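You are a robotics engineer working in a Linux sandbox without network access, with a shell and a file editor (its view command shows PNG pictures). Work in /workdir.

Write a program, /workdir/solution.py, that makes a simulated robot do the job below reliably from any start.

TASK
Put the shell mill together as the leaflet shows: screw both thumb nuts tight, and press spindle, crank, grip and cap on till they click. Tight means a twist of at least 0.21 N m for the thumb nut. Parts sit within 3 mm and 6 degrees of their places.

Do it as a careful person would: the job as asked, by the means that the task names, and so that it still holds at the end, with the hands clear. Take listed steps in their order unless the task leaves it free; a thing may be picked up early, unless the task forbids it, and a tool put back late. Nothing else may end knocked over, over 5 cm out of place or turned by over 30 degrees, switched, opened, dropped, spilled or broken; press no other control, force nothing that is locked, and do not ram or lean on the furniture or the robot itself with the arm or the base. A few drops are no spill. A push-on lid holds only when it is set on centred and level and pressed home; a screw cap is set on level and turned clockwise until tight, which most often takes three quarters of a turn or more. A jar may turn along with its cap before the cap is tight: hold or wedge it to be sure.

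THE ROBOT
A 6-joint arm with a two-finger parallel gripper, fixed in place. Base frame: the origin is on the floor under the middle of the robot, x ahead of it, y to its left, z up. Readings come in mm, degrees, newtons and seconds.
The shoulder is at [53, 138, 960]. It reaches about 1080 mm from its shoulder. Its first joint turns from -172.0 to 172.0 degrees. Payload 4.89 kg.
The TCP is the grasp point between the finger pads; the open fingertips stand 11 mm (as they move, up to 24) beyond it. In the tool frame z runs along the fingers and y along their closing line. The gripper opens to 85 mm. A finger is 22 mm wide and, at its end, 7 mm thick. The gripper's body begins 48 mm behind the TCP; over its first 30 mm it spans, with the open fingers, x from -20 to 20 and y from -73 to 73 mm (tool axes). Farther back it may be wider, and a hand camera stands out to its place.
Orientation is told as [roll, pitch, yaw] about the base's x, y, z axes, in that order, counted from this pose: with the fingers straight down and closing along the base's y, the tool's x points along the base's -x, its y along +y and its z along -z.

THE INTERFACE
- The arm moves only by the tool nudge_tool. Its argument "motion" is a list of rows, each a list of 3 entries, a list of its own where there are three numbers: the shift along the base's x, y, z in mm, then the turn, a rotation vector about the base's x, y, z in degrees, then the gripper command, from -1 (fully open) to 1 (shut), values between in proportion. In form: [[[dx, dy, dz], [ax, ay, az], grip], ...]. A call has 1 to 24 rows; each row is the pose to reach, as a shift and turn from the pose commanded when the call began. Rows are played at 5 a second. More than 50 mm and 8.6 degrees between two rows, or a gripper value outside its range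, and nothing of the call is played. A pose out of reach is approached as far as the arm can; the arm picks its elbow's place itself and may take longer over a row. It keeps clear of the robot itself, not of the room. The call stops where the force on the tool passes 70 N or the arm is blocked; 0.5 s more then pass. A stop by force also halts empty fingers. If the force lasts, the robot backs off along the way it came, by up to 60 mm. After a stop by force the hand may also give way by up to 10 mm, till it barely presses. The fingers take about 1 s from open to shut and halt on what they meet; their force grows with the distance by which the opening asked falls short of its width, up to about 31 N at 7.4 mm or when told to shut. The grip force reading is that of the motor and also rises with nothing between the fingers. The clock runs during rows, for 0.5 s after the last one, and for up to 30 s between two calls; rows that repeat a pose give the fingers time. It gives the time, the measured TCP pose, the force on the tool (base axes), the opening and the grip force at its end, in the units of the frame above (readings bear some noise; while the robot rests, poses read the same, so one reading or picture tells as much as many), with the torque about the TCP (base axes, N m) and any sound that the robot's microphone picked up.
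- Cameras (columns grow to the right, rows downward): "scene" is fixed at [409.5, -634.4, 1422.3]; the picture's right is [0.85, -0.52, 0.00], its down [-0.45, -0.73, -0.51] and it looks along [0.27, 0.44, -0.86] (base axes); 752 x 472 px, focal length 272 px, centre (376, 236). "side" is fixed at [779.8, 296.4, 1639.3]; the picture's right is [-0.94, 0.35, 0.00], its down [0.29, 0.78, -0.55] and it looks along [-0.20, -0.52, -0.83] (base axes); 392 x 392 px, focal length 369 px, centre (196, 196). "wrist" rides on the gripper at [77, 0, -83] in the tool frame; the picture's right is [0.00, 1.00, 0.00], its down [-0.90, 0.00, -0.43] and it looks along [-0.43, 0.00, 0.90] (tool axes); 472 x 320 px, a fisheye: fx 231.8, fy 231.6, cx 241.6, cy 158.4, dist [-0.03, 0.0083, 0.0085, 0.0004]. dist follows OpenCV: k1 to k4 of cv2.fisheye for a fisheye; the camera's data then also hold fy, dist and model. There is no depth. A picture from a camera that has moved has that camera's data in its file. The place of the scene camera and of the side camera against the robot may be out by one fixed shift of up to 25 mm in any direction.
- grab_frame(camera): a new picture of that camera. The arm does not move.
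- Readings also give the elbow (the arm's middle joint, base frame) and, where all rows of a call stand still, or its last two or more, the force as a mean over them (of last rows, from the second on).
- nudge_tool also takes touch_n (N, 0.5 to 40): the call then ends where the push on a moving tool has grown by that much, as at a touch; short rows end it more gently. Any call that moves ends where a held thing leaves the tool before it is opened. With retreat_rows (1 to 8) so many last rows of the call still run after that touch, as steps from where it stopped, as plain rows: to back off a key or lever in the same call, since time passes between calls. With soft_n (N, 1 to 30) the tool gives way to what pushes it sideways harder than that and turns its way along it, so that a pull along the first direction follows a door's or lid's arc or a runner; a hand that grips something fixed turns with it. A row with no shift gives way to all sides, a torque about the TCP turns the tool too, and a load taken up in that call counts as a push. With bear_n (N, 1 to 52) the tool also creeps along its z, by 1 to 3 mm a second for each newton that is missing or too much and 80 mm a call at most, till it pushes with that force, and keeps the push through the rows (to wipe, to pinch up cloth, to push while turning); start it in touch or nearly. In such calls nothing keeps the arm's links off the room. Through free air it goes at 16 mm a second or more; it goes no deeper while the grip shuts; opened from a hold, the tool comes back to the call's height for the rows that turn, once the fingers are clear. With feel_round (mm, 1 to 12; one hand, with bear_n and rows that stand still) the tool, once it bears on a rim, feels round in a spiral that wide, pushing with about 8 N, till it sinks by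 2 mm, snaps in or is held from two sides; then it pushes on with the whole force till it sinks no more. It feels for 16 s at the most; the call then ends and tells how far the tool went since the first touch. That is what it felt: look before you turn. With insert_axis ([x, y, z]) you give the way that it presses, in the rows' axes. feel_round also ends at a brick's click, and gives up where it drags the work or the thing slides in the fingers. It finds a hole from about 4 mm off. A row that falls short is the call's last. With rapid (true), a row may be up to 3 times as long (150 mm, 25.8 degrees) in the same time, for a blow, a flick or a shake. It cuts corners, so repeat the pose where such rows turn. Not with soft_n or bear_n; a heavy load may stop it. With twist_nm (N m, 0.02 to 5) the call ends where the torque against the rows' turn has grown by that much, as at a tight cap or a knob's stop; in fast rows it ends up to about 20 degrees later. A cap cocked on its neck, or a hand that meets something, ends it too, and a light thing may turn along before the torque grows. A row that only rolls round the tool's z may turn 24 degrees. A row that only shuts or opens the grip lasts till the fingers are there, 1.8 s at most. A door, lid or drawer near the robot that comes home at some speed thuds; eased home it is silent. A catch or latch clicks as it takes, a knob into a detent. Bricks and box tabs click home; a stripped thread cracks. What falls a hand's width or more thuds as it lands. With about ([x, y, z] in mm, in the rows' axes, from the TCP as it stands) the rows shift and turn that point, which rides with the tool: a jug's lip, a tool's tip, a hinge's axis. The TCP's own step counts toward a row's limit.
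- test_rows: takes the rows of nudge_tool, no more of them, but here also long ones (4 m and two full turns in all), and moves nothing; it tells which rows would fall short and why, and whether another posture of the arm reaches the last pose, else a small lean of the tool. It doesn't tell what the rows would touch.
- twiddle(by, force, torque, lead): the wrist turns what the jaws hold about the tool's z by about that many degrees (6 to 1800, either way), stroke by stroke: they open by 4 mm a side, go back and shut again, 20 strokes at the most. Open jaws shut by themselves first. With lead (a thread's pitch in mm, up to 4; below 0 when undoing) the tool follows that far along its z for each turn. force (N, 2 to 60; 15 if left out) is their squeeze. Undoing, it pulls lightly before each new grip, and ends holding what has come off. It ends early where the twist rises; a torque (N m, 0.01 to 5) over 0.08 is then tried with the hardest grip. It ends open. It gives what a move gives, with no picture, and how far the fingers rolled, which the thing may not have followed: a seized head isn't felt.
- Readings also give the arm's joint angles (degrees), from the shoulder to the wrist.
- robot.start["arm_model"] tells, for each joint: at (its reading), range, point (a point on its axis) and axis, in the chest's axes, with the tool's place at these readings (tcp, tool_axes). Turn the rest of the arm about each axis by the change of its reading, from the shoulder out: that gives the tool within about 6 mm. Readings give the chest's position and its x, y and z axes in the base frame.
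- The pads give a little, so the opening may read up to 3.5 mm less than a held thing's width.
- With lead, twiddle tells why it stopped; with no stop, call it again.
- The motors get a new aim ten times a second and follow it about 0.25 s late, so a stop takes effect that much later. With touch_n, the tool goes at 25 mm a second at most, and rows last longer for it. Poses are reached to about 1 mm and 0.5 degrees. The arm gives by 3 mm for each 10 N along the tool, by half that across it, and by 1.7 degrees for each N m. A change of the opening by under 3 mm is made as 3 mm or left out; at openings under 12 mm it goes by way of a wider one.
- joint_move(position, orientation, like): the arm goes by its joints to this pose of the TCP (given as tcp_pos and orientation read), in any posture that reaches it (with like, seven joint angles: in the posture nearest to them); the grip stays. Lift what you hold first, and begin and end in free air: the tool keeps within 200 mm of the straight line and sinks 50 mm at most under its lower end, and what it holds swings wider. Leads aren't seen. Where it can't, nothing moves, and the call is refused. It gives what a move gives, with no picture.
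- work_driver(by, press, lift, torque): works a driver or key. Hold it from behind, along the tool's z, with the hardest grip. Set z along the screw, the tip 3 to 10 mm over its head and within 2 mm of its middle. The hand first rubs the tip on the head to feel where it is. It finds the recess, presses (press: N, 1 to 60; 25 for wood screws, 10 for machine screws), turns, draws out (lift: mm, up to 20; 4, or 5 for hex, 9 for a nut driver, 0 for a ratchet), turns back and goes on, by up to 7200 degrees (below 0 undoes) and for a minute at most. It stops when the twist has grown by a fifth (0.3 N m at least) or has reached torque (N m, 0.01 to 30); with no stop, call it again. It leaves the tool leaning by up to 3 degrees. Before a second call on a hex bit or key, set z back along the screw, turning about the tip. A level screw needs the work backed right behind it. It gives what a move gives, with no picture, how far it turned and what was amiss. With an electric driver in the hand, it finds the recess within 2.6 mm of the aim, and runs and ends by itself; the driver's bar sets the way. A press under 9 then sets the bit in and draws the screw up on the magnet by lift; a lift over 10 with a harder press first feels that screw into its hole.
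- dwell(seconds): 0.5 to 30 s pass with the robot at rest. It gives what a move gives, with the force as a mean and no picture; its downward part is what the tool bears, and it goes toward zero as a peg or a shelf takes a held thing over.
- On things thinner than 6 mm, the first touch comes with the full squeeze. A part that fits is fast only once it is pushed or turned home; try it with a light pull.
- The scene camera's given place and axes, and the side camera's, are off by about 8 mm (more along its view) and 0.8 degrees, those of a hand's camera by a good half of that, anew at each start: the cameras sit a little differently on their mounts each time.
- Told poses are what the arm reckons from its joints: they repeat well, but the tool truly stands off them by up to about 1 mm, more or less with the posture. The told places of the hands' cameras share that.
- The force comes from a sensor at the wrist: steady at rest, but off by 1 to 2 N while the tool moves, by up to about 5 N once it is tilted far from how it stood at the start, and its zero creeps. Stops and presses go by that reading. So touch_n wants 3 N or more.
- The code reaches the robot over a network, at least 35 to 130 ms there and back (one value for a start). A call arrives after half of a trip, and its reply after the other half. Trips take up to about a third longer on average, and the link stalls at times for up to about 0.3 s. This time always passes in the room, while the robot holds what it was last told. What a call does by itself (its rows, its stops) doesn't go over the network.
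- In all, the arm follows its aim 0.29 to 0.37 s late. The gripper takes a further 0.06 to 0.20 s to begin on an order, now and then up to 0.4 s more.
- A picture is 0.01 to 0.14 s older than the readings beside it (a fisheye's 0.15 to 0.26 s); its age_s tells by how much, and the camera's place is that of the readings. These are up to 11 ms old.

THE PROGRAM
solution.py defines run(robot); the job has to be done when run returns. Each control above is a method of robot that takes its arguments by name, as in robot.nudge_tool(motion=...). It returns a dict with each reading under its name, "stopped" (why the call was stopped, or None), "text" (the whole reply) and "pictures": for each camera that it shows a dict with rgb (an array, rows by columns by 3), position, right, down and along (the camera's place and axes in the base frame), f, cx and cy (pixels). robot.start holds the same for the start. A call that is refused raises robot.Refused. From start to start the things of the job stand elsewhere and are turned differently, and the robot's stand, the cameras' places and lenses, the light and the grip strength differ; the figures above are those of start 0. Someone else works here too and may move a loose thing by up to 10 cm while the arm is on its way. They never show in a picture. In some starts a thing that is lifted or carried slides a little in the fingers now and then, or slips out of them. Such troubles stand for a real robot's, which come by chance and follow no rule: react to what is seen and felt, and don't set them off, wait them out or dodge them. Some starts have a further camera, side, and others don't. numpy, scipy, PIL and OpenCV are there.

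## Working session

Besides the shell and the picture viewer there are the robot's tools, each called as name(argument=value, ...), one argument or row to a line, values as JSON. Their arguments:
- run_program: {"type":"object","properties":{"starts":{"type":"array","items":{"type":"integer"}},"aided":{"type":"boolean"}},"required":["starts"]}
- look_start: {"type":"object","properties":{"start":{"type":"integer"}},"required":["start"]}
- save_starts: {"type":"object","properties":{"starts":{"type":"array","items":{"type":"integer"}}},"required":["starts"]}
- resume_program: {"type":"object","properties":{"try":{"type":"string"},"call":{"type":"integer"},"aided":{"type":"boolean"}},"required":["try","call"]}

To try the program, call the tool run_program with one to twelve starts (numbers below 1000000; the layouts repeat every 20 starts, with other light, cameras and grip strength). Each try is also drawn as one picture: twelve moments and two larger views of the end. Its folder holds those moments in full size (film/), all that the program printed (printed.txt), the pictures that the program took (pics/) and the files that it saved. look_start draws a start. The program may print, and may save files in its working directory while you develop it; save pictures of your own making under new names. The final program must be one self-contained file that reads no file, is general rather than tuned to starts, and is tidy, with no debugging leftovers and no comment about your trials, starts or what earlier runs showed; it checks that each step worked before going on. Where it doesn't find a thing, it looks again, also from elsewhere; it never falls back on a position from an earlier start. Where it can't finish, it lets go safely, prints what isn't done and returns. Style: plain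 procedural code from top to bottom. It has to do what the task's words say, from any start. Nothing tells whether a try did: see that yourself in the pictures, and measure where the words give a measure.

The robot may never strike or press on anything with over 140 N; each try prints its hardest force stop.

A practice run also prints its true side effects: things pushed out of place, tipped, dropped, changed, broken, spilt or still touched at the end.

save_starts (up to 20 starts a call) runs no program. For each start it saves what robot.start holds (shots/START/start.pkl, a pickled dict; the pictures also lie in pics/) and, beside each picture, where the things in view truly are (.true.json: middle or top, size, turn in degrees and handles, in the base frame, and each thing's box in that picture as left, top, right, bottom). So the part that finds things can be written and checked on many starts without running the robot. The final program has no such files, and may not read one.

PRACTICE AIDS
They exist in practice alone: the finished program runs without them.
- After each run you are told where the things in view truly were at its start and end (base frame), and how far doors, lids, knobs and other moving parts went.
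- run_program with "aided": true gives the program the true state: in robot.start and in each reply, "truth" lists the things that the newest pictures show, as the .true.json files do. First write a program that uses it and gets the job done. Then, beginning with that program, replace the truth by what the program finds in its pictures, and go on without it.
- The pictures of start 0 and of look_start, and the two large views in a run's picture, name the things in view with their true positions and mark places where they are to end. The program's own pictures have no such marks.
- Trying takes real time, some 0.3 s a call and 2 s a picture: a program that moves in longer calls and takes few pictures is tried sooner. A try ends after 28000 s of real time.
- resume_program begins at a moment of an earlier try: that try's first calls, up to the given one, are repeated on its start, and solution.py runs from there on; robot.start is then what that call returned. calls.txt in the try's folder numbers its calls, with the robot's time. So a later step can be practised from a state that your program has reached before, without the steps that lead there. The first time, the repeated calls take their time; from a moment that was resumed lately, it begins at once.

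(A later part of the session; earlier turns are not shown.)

View /workdir/v/a.png

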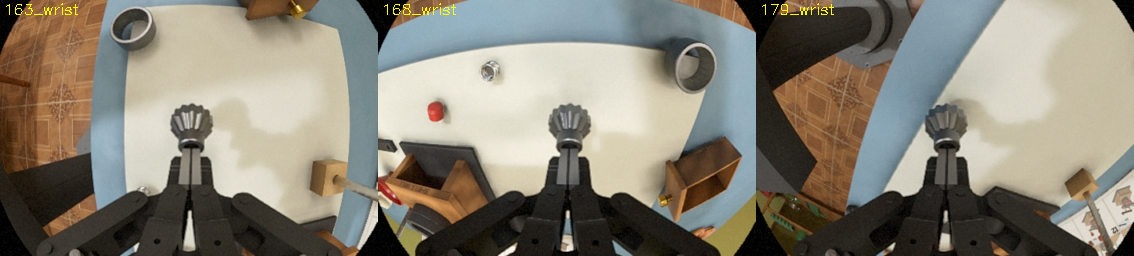

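```bash
cd /workdir && ls && wc -l src/*.py dev.py && cat build.sh && cat src/h_handle.py
```

```text
__pycache__
ba.py
base.py
body.py
both.sh
build.sh
cal0.npy
cam.py
collect.py
core0.py
core1.py
d000_fallen_hopper.jpg
data.py
dev.py
dims.py
dims2.py
dims3.py
dims_1.py
exp1.py
exp2.py
exp_drag.py
exp_drop.py
exp_nut.py
leaf.py
lg.sh
main_dev.py
mont.py
pics
rep.sh
runs
shots
solution.py
src
start0
sub.py
t_board.py
t_cal.py
t_chroma.py
t_close.py
t_col.py
t_deck.py
t_dims.py
t_drag.py
t_dry.py
t_edge.py
t_find.py
t_hue.py
t_leaf.py
t_nut.py
t_prep.py
t_room.py
t_show.py
t_show2.py
t_slides.py
t_slips.py
t_syn.py
t_takes.py
t_top.py
t_truth.py
t_x.py
tools_truth.py
v
   82 src/a_geom.py
  123 src/b_models.py
  173 src/c_fit.py
  237 src/d_motion.py
   67 src/e_table.py
   53 src/e_tparts.py
  200 src/e_uparts.py
  143 src/f_grasp.py
  194 src/g_look.py
  205 src/h_handle.py
  242 src/i_build.py
   65 src/j_run.py
   59 dev.py
 1843 total
#!/bin/bash
cd /workdir; cat src/*.py dev.py "$@" > solution.py; python3 -m py_compile solution.py
# ---------------------------------------------------------------- taking and setting down

LARGE = ('drawer', 'hopper', 'bar', 'crank')  # one view tells well how these sit in the hand


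def seen_in_hand(view):
    """The held part's pose in the tool's frame as one view shows it, and the share of its edges found."""
    reaches = (12, 9, 6, 4, 3, 2, 1.5) if W.held.kind in LARGE else (6, 4, 3, 2, 1.5, 1.5)
    pose, share = fit(SHAPES[W.held.kind], view.tool @ W.in_hand, [view], (3, 1, 2, 2, 4, 1), view.tool, reaches, built())
    say('in hand', W.held.kind, *in_hand_report(view, pose, share))
    return inv(view.tool) @ pose, share


def take(part, grasp, opening):
    """Grips a part and lifts it."""
    kind, goal = part.kind, part.pose @ grasp.swing @ grasp.pose
    say('take', kind, grasp.point, grasp.yaw, round(180 - tilt(grasp.pose)), 'hand tilt', round(180 - tilt(goal)), opening, round(grasp.cost, 1))
    view = look(goal @ shift(z=-45), opening)
    pose, share = fit(SHAPES[kind], part.pose, [view], (2, 2, 0.2, 0.5, 0.5, 2), screens=screens_for(kind, part.pose))
    say('still there', round(share, 2), (pose - part.pose)[:3, 3])
    if share < 0.35 or norm(apply(pose - part.pose, grasp.point)) > 3:
        raise Trouble(f'the {kind} has moved')
    move(goal @ shift(z=-8), 5, touch_n=8) or move(goal, 3, rest=1, touch_n=6)
    blocked = norm((W.tool - goal)[:3, 3]) > 2.5
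    if not blocked:
        set_opening(0, soft_n=8)
    if blocked or not max(grasp.width - 7, 1.5) < W.width < grasp.width + 5:
        part.bad_holds.append(goal)
        let_go(opening)
        raise Trouble(f'the {kind} could not be gripped')
    view = snap()
    W.held, W.grasp, W.in_hand = part, grasp, inv(view.tool) @ part.pose @ grasp.swing
    W.in_hand = shift(y=-apply(W.in_hand, grasp.point)[1]) @ W.in_hand
    W.first_seen = seen_in_hand(view)
    gap = ground_gap(kind, part.pose)
    if move(shift(z=215 - gap) @ W.aim, 6, rest=1, soft_n=2.5) if gap > 30 else move(shift(z=40) @ W.aim, 6, rest=1):
        raise Trouble(f'the {kind} did not come up')


def follow_held(view):
    """Corrects how the held part sits in the hand; gives up the hold if that has changed much."""
    (first, first_share), (now, share) = W.first_seen, seen_in_hand(view)
    middle = SHAPES[W.held.kind].middle
    slid = [max(norm(apply(now - before, middle)) / 2.2, norm(rotvec(now @ inv(before))) / 4) for before in (W.in_hand, first)]
    say('slid', round(min(slid) * 2.2, 1), 0, round(first_share, 2), round(share, 2))
    if share < 0.55 * first_share:
        raise Trouble(f'the {W.held.kind} has slid in the fingers')
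    if W.held.kind in LARGE or (share > 0.8 and slid[0] > 0.8):
        W.in_hand = now
    elif W.held.kind != 'spindle' and min(slid) > 1:
        W.in_hand = now if slid[0] < slid[1] else now @ inv(first) @ W.in_hand
    W.first_seen = now, share


def tool_for(pose):
    """Where the tool is when the held part is at this pose."""
    return pose @ inv(W.in_hand)


def let_go(opening, back=30):
    if W.held:
        W.held.pose, W.held = W.tool @ W.in_hand, None
    set_opening(opening)
    move(W.aim @ shift(z=-back), 6, rest=1)


def in_drawer_lane(points):
    """Which points of the base frame lie in the way along which the drawer goes in."""
    x, y, z = np.moveaxis(apply(inv(W.mill), points), -1, 0)
    return (np.abs(x) < 62) & (y > -208) & (y < -70) & (z > 8)


def free_spots():
    """A map of the distance to the nearest thing or edge, and the roomiest spots on the board."""
    plan = floor_plan()
    lane = cv2.dilate(in_drawer_lane(apply(shift(z=20) @ W.site, plan)).astype(np.uint8), np.ones((15, 15))) > 0
    lane &= not any(part.name == 'drawer' for part in W.parts)
    heights = height_map()
    near_tall = cv2.dilate((heights > 60).astype(np.uint8), np.ones((31, 31))) > 0
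    space = CELL * cv2.distanceTransform(((heights == 0) & (plan[..., 2] == 0) & ~lane & ~near_tall).astype(np.uint8), cv2.DIST_L2, 3)
    spots = plan[::8, ::8].reshape(-1, 3)
    worth = np.minimum(space[cells(spots)], 60) - 0.04 * norm(spots - apply(inv(W.site), W.tool[:3, 3]), axis=1)
    return space, spots[np.argsort(-np.where(space[cells(spots)] > 12, worth, -1e3))[:50]]


def set_down():
    """Stands the held part on a free spot of the board, as near to upright (the spindle to flat) as the hand allows."""
    part, points = W.held, SKINS[W.held.kind]
    widths, (space, spots), heights = (W.width, W.width + 7), free_spots(), height_map()
    axis = np.array([1, 0, 0]) if part.kind in ('bar', 'crank') else unit(W.in_hand[1, :3] * [1, 1, 0])
    wanted = 90 if part.kind == 'spindle' else 0
    ways = [turn(*axis * angle) for angle in sorted(range(-180, 180, 3), key=lambda angle: abs(abs(angle) - wanted))]
    fingers = np.vstack([hand_points(width) for width in widths])
    for way in ways:
        x, y, _ = apply(way, points.mean(0))
        way = shift(-x, -y, -apply(way, points)[:, 2].min()) @ way
        if tilt(tool_for(way)) < 112 or np.any(apply(tool_for(way), fingers)[:, 2] < np.where(fingers[:, 2] < 2, 5, 0.5)):
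            continue
        local = np.array([shift(*spot) @ turn(z=yaw) @ way for spot in spots for yaw in range(0, 360, 30)])
        spare = space[cells(points[::7] @ np.swapaxes(local[:, :3, :3], 1, 2) + local[:, None, :3, 3])].min(1)
        tools = tool_for(W.site @ local)
        good = np.flatnonzero(spare > 6)
        good = good[hand_fits(tools[good], widths, heights, 0.3)] if len(good) else good
        if len(good):
            costs = awkwardness(tools[good]) - np.minimum(spare[good], 40) / 4
            costs += np.abs(arm_angles(tools[good])[0] - W.angles).max(1) / 40
            if costs.min() < 100:
                goal = tools[good[costs.argmin()]]
                break
    else:
        raise Trouble(f'there is no room to put the {part.kind} down')
    say('set down', part.kind, desc(goal @ W.in_hand), 'hand tilt', round(180 - tilt(goal)))
    travel(shift(z=25) @ goal)
    move(shift(z=6) @ goal, 4, touch_n=4) or move(shift(z=-8) @ goal, 1.5, touch_n=3.5)
    let_go(widths[1], 35)
    if tilt(part.pose) < 55 and not wanted:
        level = turn(z=heading(part.pose[:3, 0])) @ shift(*-points.mean(0))
        part.pose = shift(*apply(part.pose, points.mean(0))) @ level
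        part.pose = shift(z=-ground_gap(part.kind, part.pose)) @ part.pose


def move_neighbour(part):
    """Stands a loose part that lies close to this one on a free spot; tells whether there was one to move."""
    def gap(other):
        return cdist(*[apply(one.pose, SKINS[one.kind][::5]) for one in (part, other)]).min()

    for other in sorted((other for other in W.parts if other is not part and not other.name and gap(other) < 25), key=gap):
        examine(other)
        holds = rank_holds(other, moving_holds(other))
        if holds and holds[0][0].firm:
            take(other, *holds[0])
            set_down()
            return True
    return False


def drag(part):
    """Sets the shut fingers lightly on a part and draws it to where there is more room; tells whether there was a way."""
    heights, points = height_map(without=part), apply(inv(W.site) @ part.pose, SKINS[part.kind])
    low, top = points[:, 2].min(), np.r_[points.mean(0)[:2], points[:, 2].max()]
    space = CELL * cv2.distanceTransform((heights < low + 7).astype(np.uint8), cv2.DIST_L2, 5)
    borne = (cv2.erode(heights, np.ones((11, 11))) > low - 14) & (floor_plan()[..., 1] > TABLE_FRONT + 20)
    tools = np.array([hold(top + aside, yaw, lean, 0, 0, -11 * np.sign(lean)).pose
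                      for aside in SHAPES[part.kind].size.min() / 2.5 * np.array([(0, 0, 0), *np.eye(2, 3), *-np.eye(2, 3)])
                      for lean in ANY_LEAN for yaw in range(0, 360, 20)])
    ways = [apply(turn(z=yaw), (length, 0, 0)) for yaw in range(0, 360, 15) for length in (18, 28)]
    for way in sorted(ways, key=lambda way: -space[cells(top + way)]):
        steps = np.outer(np.linspace(0, 1, 5), way)
        if not borne[cells(top + way)] or space[cells(top + steps)].min() < space[cells(top)] - 1:
            continue
        fits = np.all([hand_fits(W.site @ shift(*step) @ tools, [0], heights, 0.5) for step in steps[::2]], 0)
        if fits.any():
            goal, motion = W.site @ tools[fits.argmax()], shift(*W.site[:3, :3] @ way)
            say('drag', part.kind, way, 'hand tilt', round(180 - tilt(goal)), true_pose(part.kind))
            travel(goal @ shift(z=-40), 0)
            move(goal @ shift(z=-5), 4, touch_n=4) or move(shift(z=-5) @ goal, 1, touch_n=3)
            move(motion @ W.aim, 3, rest=1, touch_n=10)
            let_go(0, 40)
            part.pose = motion @ part.pose
            return True
    return False


def move_aside(part):
    """Takes a part from where it lies and stands it on a free spot, or else makes room for the fingers round it."""
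    holds = rank_holds(part, moving_holds(part))
    if not (holds and holds[0][0].firm) and (move_neighbour(part) or drag(part)):
        return
    if not holds:
        raise Trouble(f'the fingers have no room at the {part.kind}')
    take(part, *holds[0])
    set_down()


def has_fallen_home(part, name):
    """Whether a part that slipped out of the fingers has slid down to its seat by itself."""
    if part.kind in ('drawer', 'spindle'):
        return False
    off = inv(W.mill @ PLACES[name]) @ settle(part.kind, part.pose, [])
    askew = heading(off[:3, 0]) if part.kind == 'crank' else 0
    return norm(off[:2, 3]) < 3 and off[2, 3] < ENTRIES[part.kind][2] + 3 and max(tilt(off), abs(askew)) < 8


def fetch(name):
    """Finds the part for a step and takes it in a hold with which it can go on; gives it and its seat on the mill."""
    kind = kind_of(name)
    loose = [part for part in W.parts if part.kind == kind and not part.name]
    if not loose:
        raise Lost(f'the {kind} was not found')
    part = min(loose, key=lambda one: (one is not W.fallen, tilt(one.pose)))
    spindle = next((one for one in W.parts if one.name == 'spindle' and kind != 'nut'), None)
    for _ in range(6):
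        examine(part)
        if has_fallen_home(part, name):
            return part, PLACES[name]
        heights = height_map(without=spindle)
        for grasp, opening in rank_holds(part, fitting_holds(kind))[:200]:
            seat = seat_for(name, grasp, heights)
            if seat is not None:
                take(part, grasp, opening)
                return part, seat
        move_aside(part)
    raise Trouble(f'the {kind} could not be turned the right way up')
```

```bash
cd /workdir && cat src/a_geom.py src/b_models.py src/c_fit.py
```

```text
"""Puts the shell mill together: finds each part with the hand camera, fits its shape, and sets it in its place.

Lengths are in mm and angles in degrees.  A pose is a 4 x 4 matrix.  The mill's frame has its origin under the
middle of the mill, x to the right, y to the back and z up.  A part's frame stands as the part does in the mill.
"""
from collections import Counter
from itertools import product
from types import SimpleNamespace

import cv2
import numpy as np
from numpy.linalg import inv, norm
from scipy.ndimage import maximum_filter1d, median_filter
from scipy.spatial.distance import cdist
from scipy.spatial.transform import Rotation

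W = SimpleNamespace()  # what is known of the robot and the table


class Trouble(Exception):
    """A step did not work."""


class Lost(Trouble):
    """A thing is not where it was thought to be."""


# ---------------------------------------------------------------- poses

DOWN = np.diag([-1.0, 1.0, -1.0, 1.0])
UP = np.array([0.0, 0.0, 1.0])


def shift(x=0.0, y=0.0, z=0.0):
    pose = np.eye(4)
    pose[:3, 3] = x, y, z
    return pose


def turn(x=0.0, y=0.0, z=0.0):
    pose = np.eye(4)
    pose[:3, :3] = cv2.Rodrigues(np.radians([float(x), float(y), float(z)]))[0]
    return pose


def apply(pose, points):
    return np.asarray(points, float) @ pose[:3, :3].T + pose[:3, 3]


def unit(vectors):
    return vectors / (norm(vectors, axis=-1, keepdims=True) + 1e-12)


def rotvec(pose):
    return Rotation.from_matrix(pose[..., :3, :3]).as_rotvec(degrees=True)


def about(point, motion):
    """The motion, made round a point."""
    return shift(*point) @ motion @ shift(*-np.asarray(point, float))


def tilt(pose):
    return np.degrees(np.arccos(np.clip(pose[2, 2], -1, 1)))


def heading(vector):
    return np.degrees(np.arctan2(vector[1], vector[0]))


def hand(yaw, lean=0.0):
    """The fingers down, the hand leaning towards yaw; a lean above zero raises the camera."""
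    return turn(z=yaw) @ turn(y=lean) @ DOWN


def line(start, end, step, angle_step=7.0):
    """Evenly spaced poses from one pose to another."""
    way, swing = end[:3, 3] - start[:3, 3], rotvec(end @ inv(start))
    count = int(max(1, np.ceil(norm(way) / step), np.ceil(norm(swing) / angle_step)))
    return [shift(*way * s) @ about(start[:3, 3], turn(*swing * s)) @ start for s in np.arange(1, count + 1) / count]


# ---------------------------------------------------------------- shapes

def lathe(profile, at=np.eye(4), sides=24):
    """A turned solid from its closed profile of (radius, height)."""
    angles = np.arange(sides) * 2 * np.pi / sides
    grow = 2 / (1 + np.cos(np.pi / sides))
    corners = [(grow * r * np.cos(a), grow * r * np.sin(a), z) for r, z in profile for a in angles]
    rings = [np.arange(sides) + sides * (i % len(profile)) for i in range(len(profile) + 1)]
    faces = [np.stack([a, np.roll(a, -1), np.roll(b, -1), b], 1) for a, b in zip(rings, rings[1:])]
    return apply(at, corners), np.vstack(faces)


def tube(inner, outer, low, high, at=np.eye(4), sides=24):
    return lathe([(inner, low), (outer, low), (outer, high), (inner, high)], at, sides)


def block(xs, ys, zs):
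    faces = [(0, 1, 3, 2), (4, 6, 7, 5), (0, 4, 5, 1), (2, 3, 7, 6), (0, 2, 6, 4), (1, 5, 7, 3)]
    return np.array(list(product(sorted(xs), sorted(ys), sorted(zs))), float), np.array(faces)


def mesh(*solids):
    """Joins solids, and lists each edge with its two faces."""
    firsts = np.cumsum([0] + [len(corners) for corners, _ in solids])
    corners = np.vstack([corners for corners, _ in solids])
    faces = np.vstack([faces + first for (_, faces), first in zip(solids, firsts)])
    normals = np.cross(corners[faces[:, 2]] - corners[faces[:, 0]], corners[faces[:, 3]] - corners[faces[:, 1]])
    real = norm(normals, axis=1) > 1e-6
    faces, normals = faces[real], unit(normals[real])
    sides = {}
    for number, face in enumerate(faces):
        for ends in zip(face, np.roll(face, 1)):
            sides.setdefault(tuple(sorted(ends)), []).append(number)
    edges = np.array([[*ends, *pair] for ends, pair in sides.items() if len(pair) == 2])
    low, high = corners.min(0), corners.max(0)
    return SimpleNamespace(corners=corners, faces=faces, normals=normals, edges=edges, middle=(low + high) / 2,
                           size=high - low, sharp=np.sum(normals[edges[:, 2]] * normals[edges[:, 3]], 1) < 0.6)


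def skin(shape, step):
    """Points all over a shape."""
    points = []
    for a, b, c, d in shape.corners[shape.faces]:
        s = np.linspace(0, 1, int(max(norm(b - a), norm(c - d)) / step) + 2)[:, None, None]
        t = np.linspace(0, 1, int(norm(d - a) / step) + 2)[None, :, None]
        points.append(((a + s * (b - a)) * (1 - t) + (d + s * (c - d)) * t).reshape(-1, 3))
    points = np.vstack(points)
    return points[np.unique(np.round(points / (0.7 * step)), axis=0, return_index=True)[1]]


POST_X, POST_TOP = 52.0, 178.0
MILL = mesh(block((-78, 78), (-78, 78), (0, 10)), block((-66, 66), (-60, 64), (62.5, 74)),
            block((-62, -48), (-60, 60), (10, 62.5)), block((48, 62), (-60, 60), (10, 62.5)),
            lathe([(20, 74), (33, 74), (33, 104), (25.6, 104), (25.6, 90), (20, 90)], sides=32),
            *[tube(0, 4, 74, POST_TOP, shift(x), 12) for x in (-POST_X, POST_X)])
corners, faces = block((-210, 210), (-96, 96), (0, 265))
LEAFLET = mesh((corners * np.where(corners[:, 2:] > 0, [1, 0.01, 1], 1), faces))
SHAPES = {
    'drawer': mesh(block((-53.5, 53.5), (-44, -36), (0, 50)), block((-45, 45), (-36, 64), (0, 4)),
                   block((-45, -41), (-36, 64), (0, 44)), block((41, 45), (-36, 64), (0, 44)),
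                   block((-45, 45), (60, 64), (0, 44)),
                   lathe([(0, 44), (4, 44), (4, 54), (9, 54), (9, 63.5), (0, 63.5)], shift(z=27) @ turn(x=90), 12)),
    'spindle': mesh(lathe([(0, 0), (3.3, 0), (5, 2), (5, 140), (3.3, 142), (0, 142)], sides=16)),
    'spring': mesh(tube(6.5, 8, 0, 12)),
    'cone': mesh(lathe([(5.7, 0), (15.7, 0), (15.7, 8.5), (8.4, 22.5), (8.4, 28.2), (5.7, 28.2)])),
    'ring': mesh(lathe([(17.5, 0), (22.9, 0), (22.9, 22.5), (20.4, 22.5)], sides=32)),
    'hopper': mesh(lathe([(25, 0), (28.3, 0), (28.3, 11.5), (43, 33.5), (43, 46), (40, 46), (40, 35), (25, 12)], sides=40)),
    'bar': mesh(block((-66, 66), (-11, 11), (0, 10)),
                *[tube(r, r + 0.01, -0.01, 10.01, shift(x), 16) for r, x in ((5.1, -POST_X), (6.0, 0), (5.1, POST_X))]),
    'nut': mesh(lathe([(4.4, 0), (6.6, 0), (6.6, 4.4), (13.2, 4.4), (13.2, 14.5), (4.4, 14.5)])),
    'spacer': mesh(tube(6.2, 9.9, 0, 23.2)),
    'crank': mesh(tube(5.5, 12, 0, 12), block((9.7, 83.5), (-7, 7), (0.01, 9)), tube(0, 11, 0, 12, shift(92)),
                  tube(0, 3, 12, 30, shift(92), 12)),
    'cap': mesh(lathe([(5.4, 0), (10, 0), (10, 11), (9.2, 12), (9.1, 15.6), (5, 16.7), (0, 17), (0, 12), (5.4, 12)])),
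    'grip': mesh(lathe([(3.5, 0), (11, 0), (11, 19.5), (14.8, 25), (14.8, 33), (12.5, 37), (7, 39.5), (0, 40),
                        (0, 19), (3.5, 19)])),
    'holder': mesh(block((-18, 18), (-18, 18), (0, 28))),  # the block in which the spindle stands
    'mill': MILL,
}
SKINS = {kind: skin(shape, 2.5) for kind, shape in SHAPES.items()}

# The steps of the leaflet: each part, and where it ends in the mill's frame.
PLACES = {'drawer': shift(0, -24, 10), 'spindle': shift(z=64), 'spring': shift(z=77), 'cone': shift(z=89),
          'ring': shift(z=90), 'hopper': shift(z=104), 'bar': shift(z=150), 'left nut': shift(-POST_X, 0, 160),
          'right nut': shift(POST_X, 0, 160), 'spacer': shift(z=160), 'crank': shift(z=183),
          'grip': shift(92, 0, 195), 'cap': shift(z=195)}

# Heights over a part's seat: where it first meets the mill, down to which it is led, and under which it counts as on.
ENTRIES = {'spindle': (13, -1, 7), 'spring': (129, 28, 40), 'cone': (117, 0, 8), 'ring': (116, 6.5, 9),
           'hopper': (102, -2, 4), 'bar': (56, -2, 4), 'nut': (18, 5, 12.5), 'spacer': (46, -2, 5), 'crank': (23, -1, 6),
           'grip': (18, -1, 6), 'cap': (11, -1, 6)}
EITHER_WAY_UP = ('spring', 'spacer', 'bar')
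SNUG, TIGHT = [0.27], [0.44, 0.37, 0.3]  # N m at which a stroke ends; the nut keeps some 0.15 less, and needs 0.21
LEAD, THREAD = 1.25, 2150  # a nut's way in one turn, and the degrees from its first touch to its seat


def kind_of(name):
    return name.split()[-1]


def fingertip(width):
    """How far the fingertips stand beyond the TCP at this opening."""
    return 24.5 - 56 * (1 - np.sqrt(1 - (width / 114.3 - 0.087) ** 2))


def gripper(width, spare=0.0):
    """The fingers and their links in the tool's frame."""
    tip, half, solids = fingertip(width) + spare, width / 2, []
    for side in (-1, 1):
        solids += [block((-11 - spare, 11 + spare), (side * (half - spare), side * (half + 7 + spare)), (tip - 38, tip)),
                   block((-8, 8), (side * (half + 7), side * (half + 14)), (tip - 40, tip - 14)),
                   block((-19, 19), (side * max(half - 2, 0), side * (half + 27)), (-48, tip - 40))]
    return solids


def hand_points(width):
    """Points all over the hand and its camera, in the tool's frame."""
    span = 55 + 18 * width / 85
    body = mesh(block((-20, 20), (-span, span), (-85, -48)), tube(0, 44, -170, -80, sides=12),
                block((30, 70), (-12, 12), (-135, -100)), block((60, 108), (-24, 24), (-125, -70)))
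    return np.vstack([skin(mesh(*gripper(width)), 5.0), skin(body, 16.0)])


# ---------------------------------------------------------------- fitting shapes to pictures

CAMERA = shift(77.0, 0.0, -83.4) @ turn(y=-25.5) @ turn(z=90)  # the hand camera in the tool's frame, as told


def edge_field(image):
    """For each pixel: how plain an edge runs there (0 to 1), as a vector at twice the angle of its normal."""
    x, y = [cv2.Sobel(image, -1, *order, scale=0.125) for order in ((1, 0), (0, 1))]
    field = np.dstack([np.sum(x * x - y * y, 2), np.sum(2 * x * y, 2)])
    strength = np.sqrt(norm(field, axis=2))
    level = 0.75 * cv2.dilate(strength, np.ones((3, 3))) + 0.25 * strength
    plain = np.clip((strength - 2) / 10, 0, 1) * (strength / (level + 1e-6)) ** 2
    return (unit(field) * plain[..., None]).astype(np.float32)


def make_view(picture):
    told = np.eye(4)
    told[:3] = np.stack([picture[key] for key in ('right', 'down', 'along', 'position')], 1)
    told[:3, :3] = Rotation.from_matrix(told[:3, :3]).as_matrix()
    image = picture['rgb'].astype(np.float32)
    return SimpleNamespace(image=image, edges=edge_field(image), told=told, pose=told @ W.mount, lens=picture,
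                           tool=told @ inv(CAMERA), screens=[])


def project(view, points):
    """Where points of the base frame lie in the picture."""
    local = (points - view.pose[:3, 3]) @ view.pose[:3, :3]
    lens = view.lens
    if lens.get('model') != 'fisheye':
        return local[..., :2] / np.maximum(local[..., 2:], 1e-3) * lens['f'] + [lens['cx'], lens['cy']]
    radius = np.hypot(local[..., 0], local[..., 1]) + 1e-9
    angle = np.arctan2(radius, local[..., 2])
    bent = angle * np.polyval([*lens['dist'][::-1], 1.0], angle ** 2)
    return local[..., :2] * (bent / radius)[..., None] * [lens['f'], lens['fy']] + [lens['cx'], lens['cy']]


def in_picture(view, pixels):
    rows, columns = view.image.shape[:2]
    inside = np.all((pixels > 3) & (pixels < [columns - 4, rows - 4]), -1)
    if view.lens.get('model') == 'fisheye':
        inside &= norm(pixels - [view.lens['cx'], view.lens['cy']], axis=-1) < 235
    return inside


def facing(shape, eye):
    return np.sum(shape.normals * (eye - shape.corners[shape.faces[:, 0]]), 1) > 0


def hidden(shape, points, eye):
    """Which points the shape hides from the eye, all in the shape's frame."""
    front = facing(shape, eye)
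    corners, normals, rays = shape.corners[shape.faces[front]] - eye, shape.normals[front], points - eye
    walls = np.cross(corners, np.roll(corners, -1, 1))
    within = np.ones((len(points), len(corners)), bool)
    for side in range(4):
        within &= rays @ walls[:, side].T <= 1e-6
    share = np.sum(normals * corners[:, 0], 1) / np.minimum(rays @ normals.T, -1e-9)
    return np.any(within & (share < 1 - 1.2 / norm(rays, axis=1)[:, None]), 1)


def screened(view, points, screens=()):
    """Which points of the base frame the hand or other known things hide in this view."""
    out = np.zeros(len(points), bool)
    for shape, pose in [*view.screens, *screens]:
        back = inv(pose)
        out |= hidden(shape, apply(back, points), apply(back, view.pose[:3, 3]))
    return out


def outline(shape, pose, view, screens=(), spacing=2.5):
    """Points on the edges that the view should show, their directions, and which lie on the silhouette."""
    eye = apply(inv(pose), view.pose[:3, 3])
    front = facing(shape, eye)
    a, b = front[shape.edges[:, 2]], front[shape.edges[:, 3]]
    shown = (a != b) | (a & shape.sharp)
    starts, ends = shape.corners[shape.edges[shown, 0]], shape.corners[shape.edges[shown, 1]]
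    lengths = norm(unit(ends - eye) - unit(starts - eye), axis=1) * view.lens['f'] + 1e-9
    total = np.cumsum(lengths)
    marks = np.arange(spacing / 2, total[-1], max(spacing, total[-1] / 700))
    i = np.searchsorted(total, marks)
    points = ends[i] - (ends - starts)[i] * ((total[i] - marks) / lengths[i])[:, None]
    seen = ~hidden(shape, points, eye)
    points = apply(pose, points)
    seen &= in_picture(view, project(view, points))
    seen[seen] = ~screened(view, points[seen], screens)
    return points[seen], unit(ends - starts)[i][seen] @ pose[:3, :3].T, (a != b)[shown][i][seen]


def across_edges(view, points, directions):
    """For points on edges: their pixels, how those move with the points, and the way across each edge (x, y)."""
    pixels, *moved = project(view, points + 0.1 * np.eye(4, 3, -1)[:, None])
    slopes = (np.stack(moved, 2) - pixels[..., None]) / 0.1
    return pixels, slopes, (unit(np.einsum('nij,nj->ni', slopes, directions))[:, ::-1] * [1, -1]).T


def find_edges(view, points, directions, reach):
    """Searches across each model edge.  Gives the miss in pixels, its weight and its slope by the point's place."""
    pixels, slopes, (x, y) = across_edges(view, points, directions)
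    across, along = np.stack([x, y], 1), np.stack([-y, x], 1)
    steps = np.arange(-np.ceil(reach) - 1, np.ceil(reach) + 1.1, 0.5)
    grid = pixels[:, None] + steps[:, None] * across[:, None]
    colours = sum(cv2.remap(view.image, (grid + k * along[:, None]).astype(np.float32), None, cv2.INTER_CUBIC)
                  for k in (-1, 0, 1)) / 3
    colours = np.maximum(colours, 1.0)
    colours = colours ** 2 / (colours.mean((1, 2), keepdims=True) + 0.6 * colours.max((1, 2), keepdims=True))  # as light
    contrast = norm(colours[:, 2:] - colours[:, :-2], axis=2)
    left, middle, right, steps = contrast[:, :-2], contrast[:, 1:-1], contrast[:, 2:], steps[2:-2]
    merit = (middle >= left) * (middle >= right) * np.minimum(middle, 60) * np.exp(-0.5 * (steps / (0.6 * reach)) ** 2)
    best = np.arange(len(points)), merit.argmax(1)
    miss = steps[best[1]] + 0.25 * (left - right)[best] / np.minimum((left - 2 * middle + right)[best], -1e-6)
    weight = (merit[best] > 0) * np.clip((middle[best] - 4) / 16, 0, 1)
    return np.where(weight > 0, miss, 0), weight, np.einsum('ni,nij->nj', across, slopes)


def fit(shape, pose, views, spread=(10, 10, 10, 20, 20, 20), axes=np.eye(4), reaches=(5, 4, 3, 2, 1.5), screens=(),
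        guess=None):
    """Moves a pose till the shape's edges lie on those in the views.  Gives it, and the share of edges found.

    spread says how far (mm, degrees) it may well lie from the guess, along and round the given axes.
    """
    guess = pose if guess is None else guess
    frame = np.kron(np.eye(2), axes[:3, :3].T) / np.array(spread, float)[:, None]
    share = 0.0
    for reach in reaches:
        middle, rows, misses, weights = apply(pose, shape.middle), [], [], []
        for view in views:
            points, directions, _ = outline(shape, pose, view, screens)
            if len(points) > 3:
                miss, weight, slope = find_edges(view, points, directions, reach)
                rows.append(np.hstack([slope, np.radians(np.cross(points - middle, slope))]))
                misses.append(miss)
                weights.append(weight)
        if not rows:
            return pose, 0.0
        rows, misses, weights = np.vstack(rows), np.concatenate(misses), np.concatenate(weights)
        off = np.r_[middle - apply(guess, shape.middle), rotvec(pose @ inv(guess))]
        step = np.zeros(6)
        for _ in range(5):
            trusted = rows.T * weights / (1 + ((misses - rows @ step) / (reach / 3)) ** 2)
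            step = np.linalg.solve(trusted @ rows + frame.T @ frame, trusted @ misses - frame.T @ frame @ off)
        pose = shift(*step[:3]) @ about(middle, turn(*step[3:])) @ pose
        share = np.mean(np.sqrt(weights) * np.exp(-0.5 * ((misses - rows @ step) / 0.7) ** 2))
    return pose, share


def calibrate(views, reaches):
    """Fits the mill's place and the hand camera's true seat on its mount to several views at once."""
    for reach in reaches:
        rows, misses, weights = [], [], []
        for view in views:
            view.pose = view.told @ W.mount
            points, directions, _ = outline(MILL, W.mill, view)
            above = apply(inv(W.mill), points)[:, 2] > 12
            miss, weight, slope = find_edges(view, points[above], directions[above], reach)
            axes, rays = view.pose[:3, :3], points[above] - view.pose[:3, 3]
            swing = np.cross(points[above] - W.mill[:3, 3], slope)[:, 2:]
            rows.append(np.hstack([slope, np.radians(swing), -slope @ axes, -np.radians(np.cross(rays, slope)) @ axes]))
            misses.append(miss)
            weights.append(weight)
        rows, misses, weights = np.vstack(rows), np.concatenate(misses), np.concatenate(weights)
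        stiffness = np.diag(1 / np.array([50, 50, 50, 20, 2, 2, 2, 0.2, 0.2, 0.2]) ** 2)
        off = np.r_[np.zeros(4), W.mount[:3, 3], rotvec(W.mount)]
        step = np.zeros(10)
        for _ in range(6):
            trusted = rows.T * weights / (1 + ((misses - rows @ step) / (reach / 3)) ** 2)
            step = np.linalg.solve(trusted @ rows + stiffness, trusted @ misses - stiffness @ off)
        W.mill = shift(*step[:3]) @ W.mill @ turn(z=step[3])
        W.mount = W.mount @ shift(*step[4:7]) @ turn(*step[7:])
    for view in views:
        view.pose = view.told @ W.mount
    return np.mean(np.sqrt(weights) * np.exp(-0.5 * ((misses - rows @ step) / 0.7) ** 2))
```

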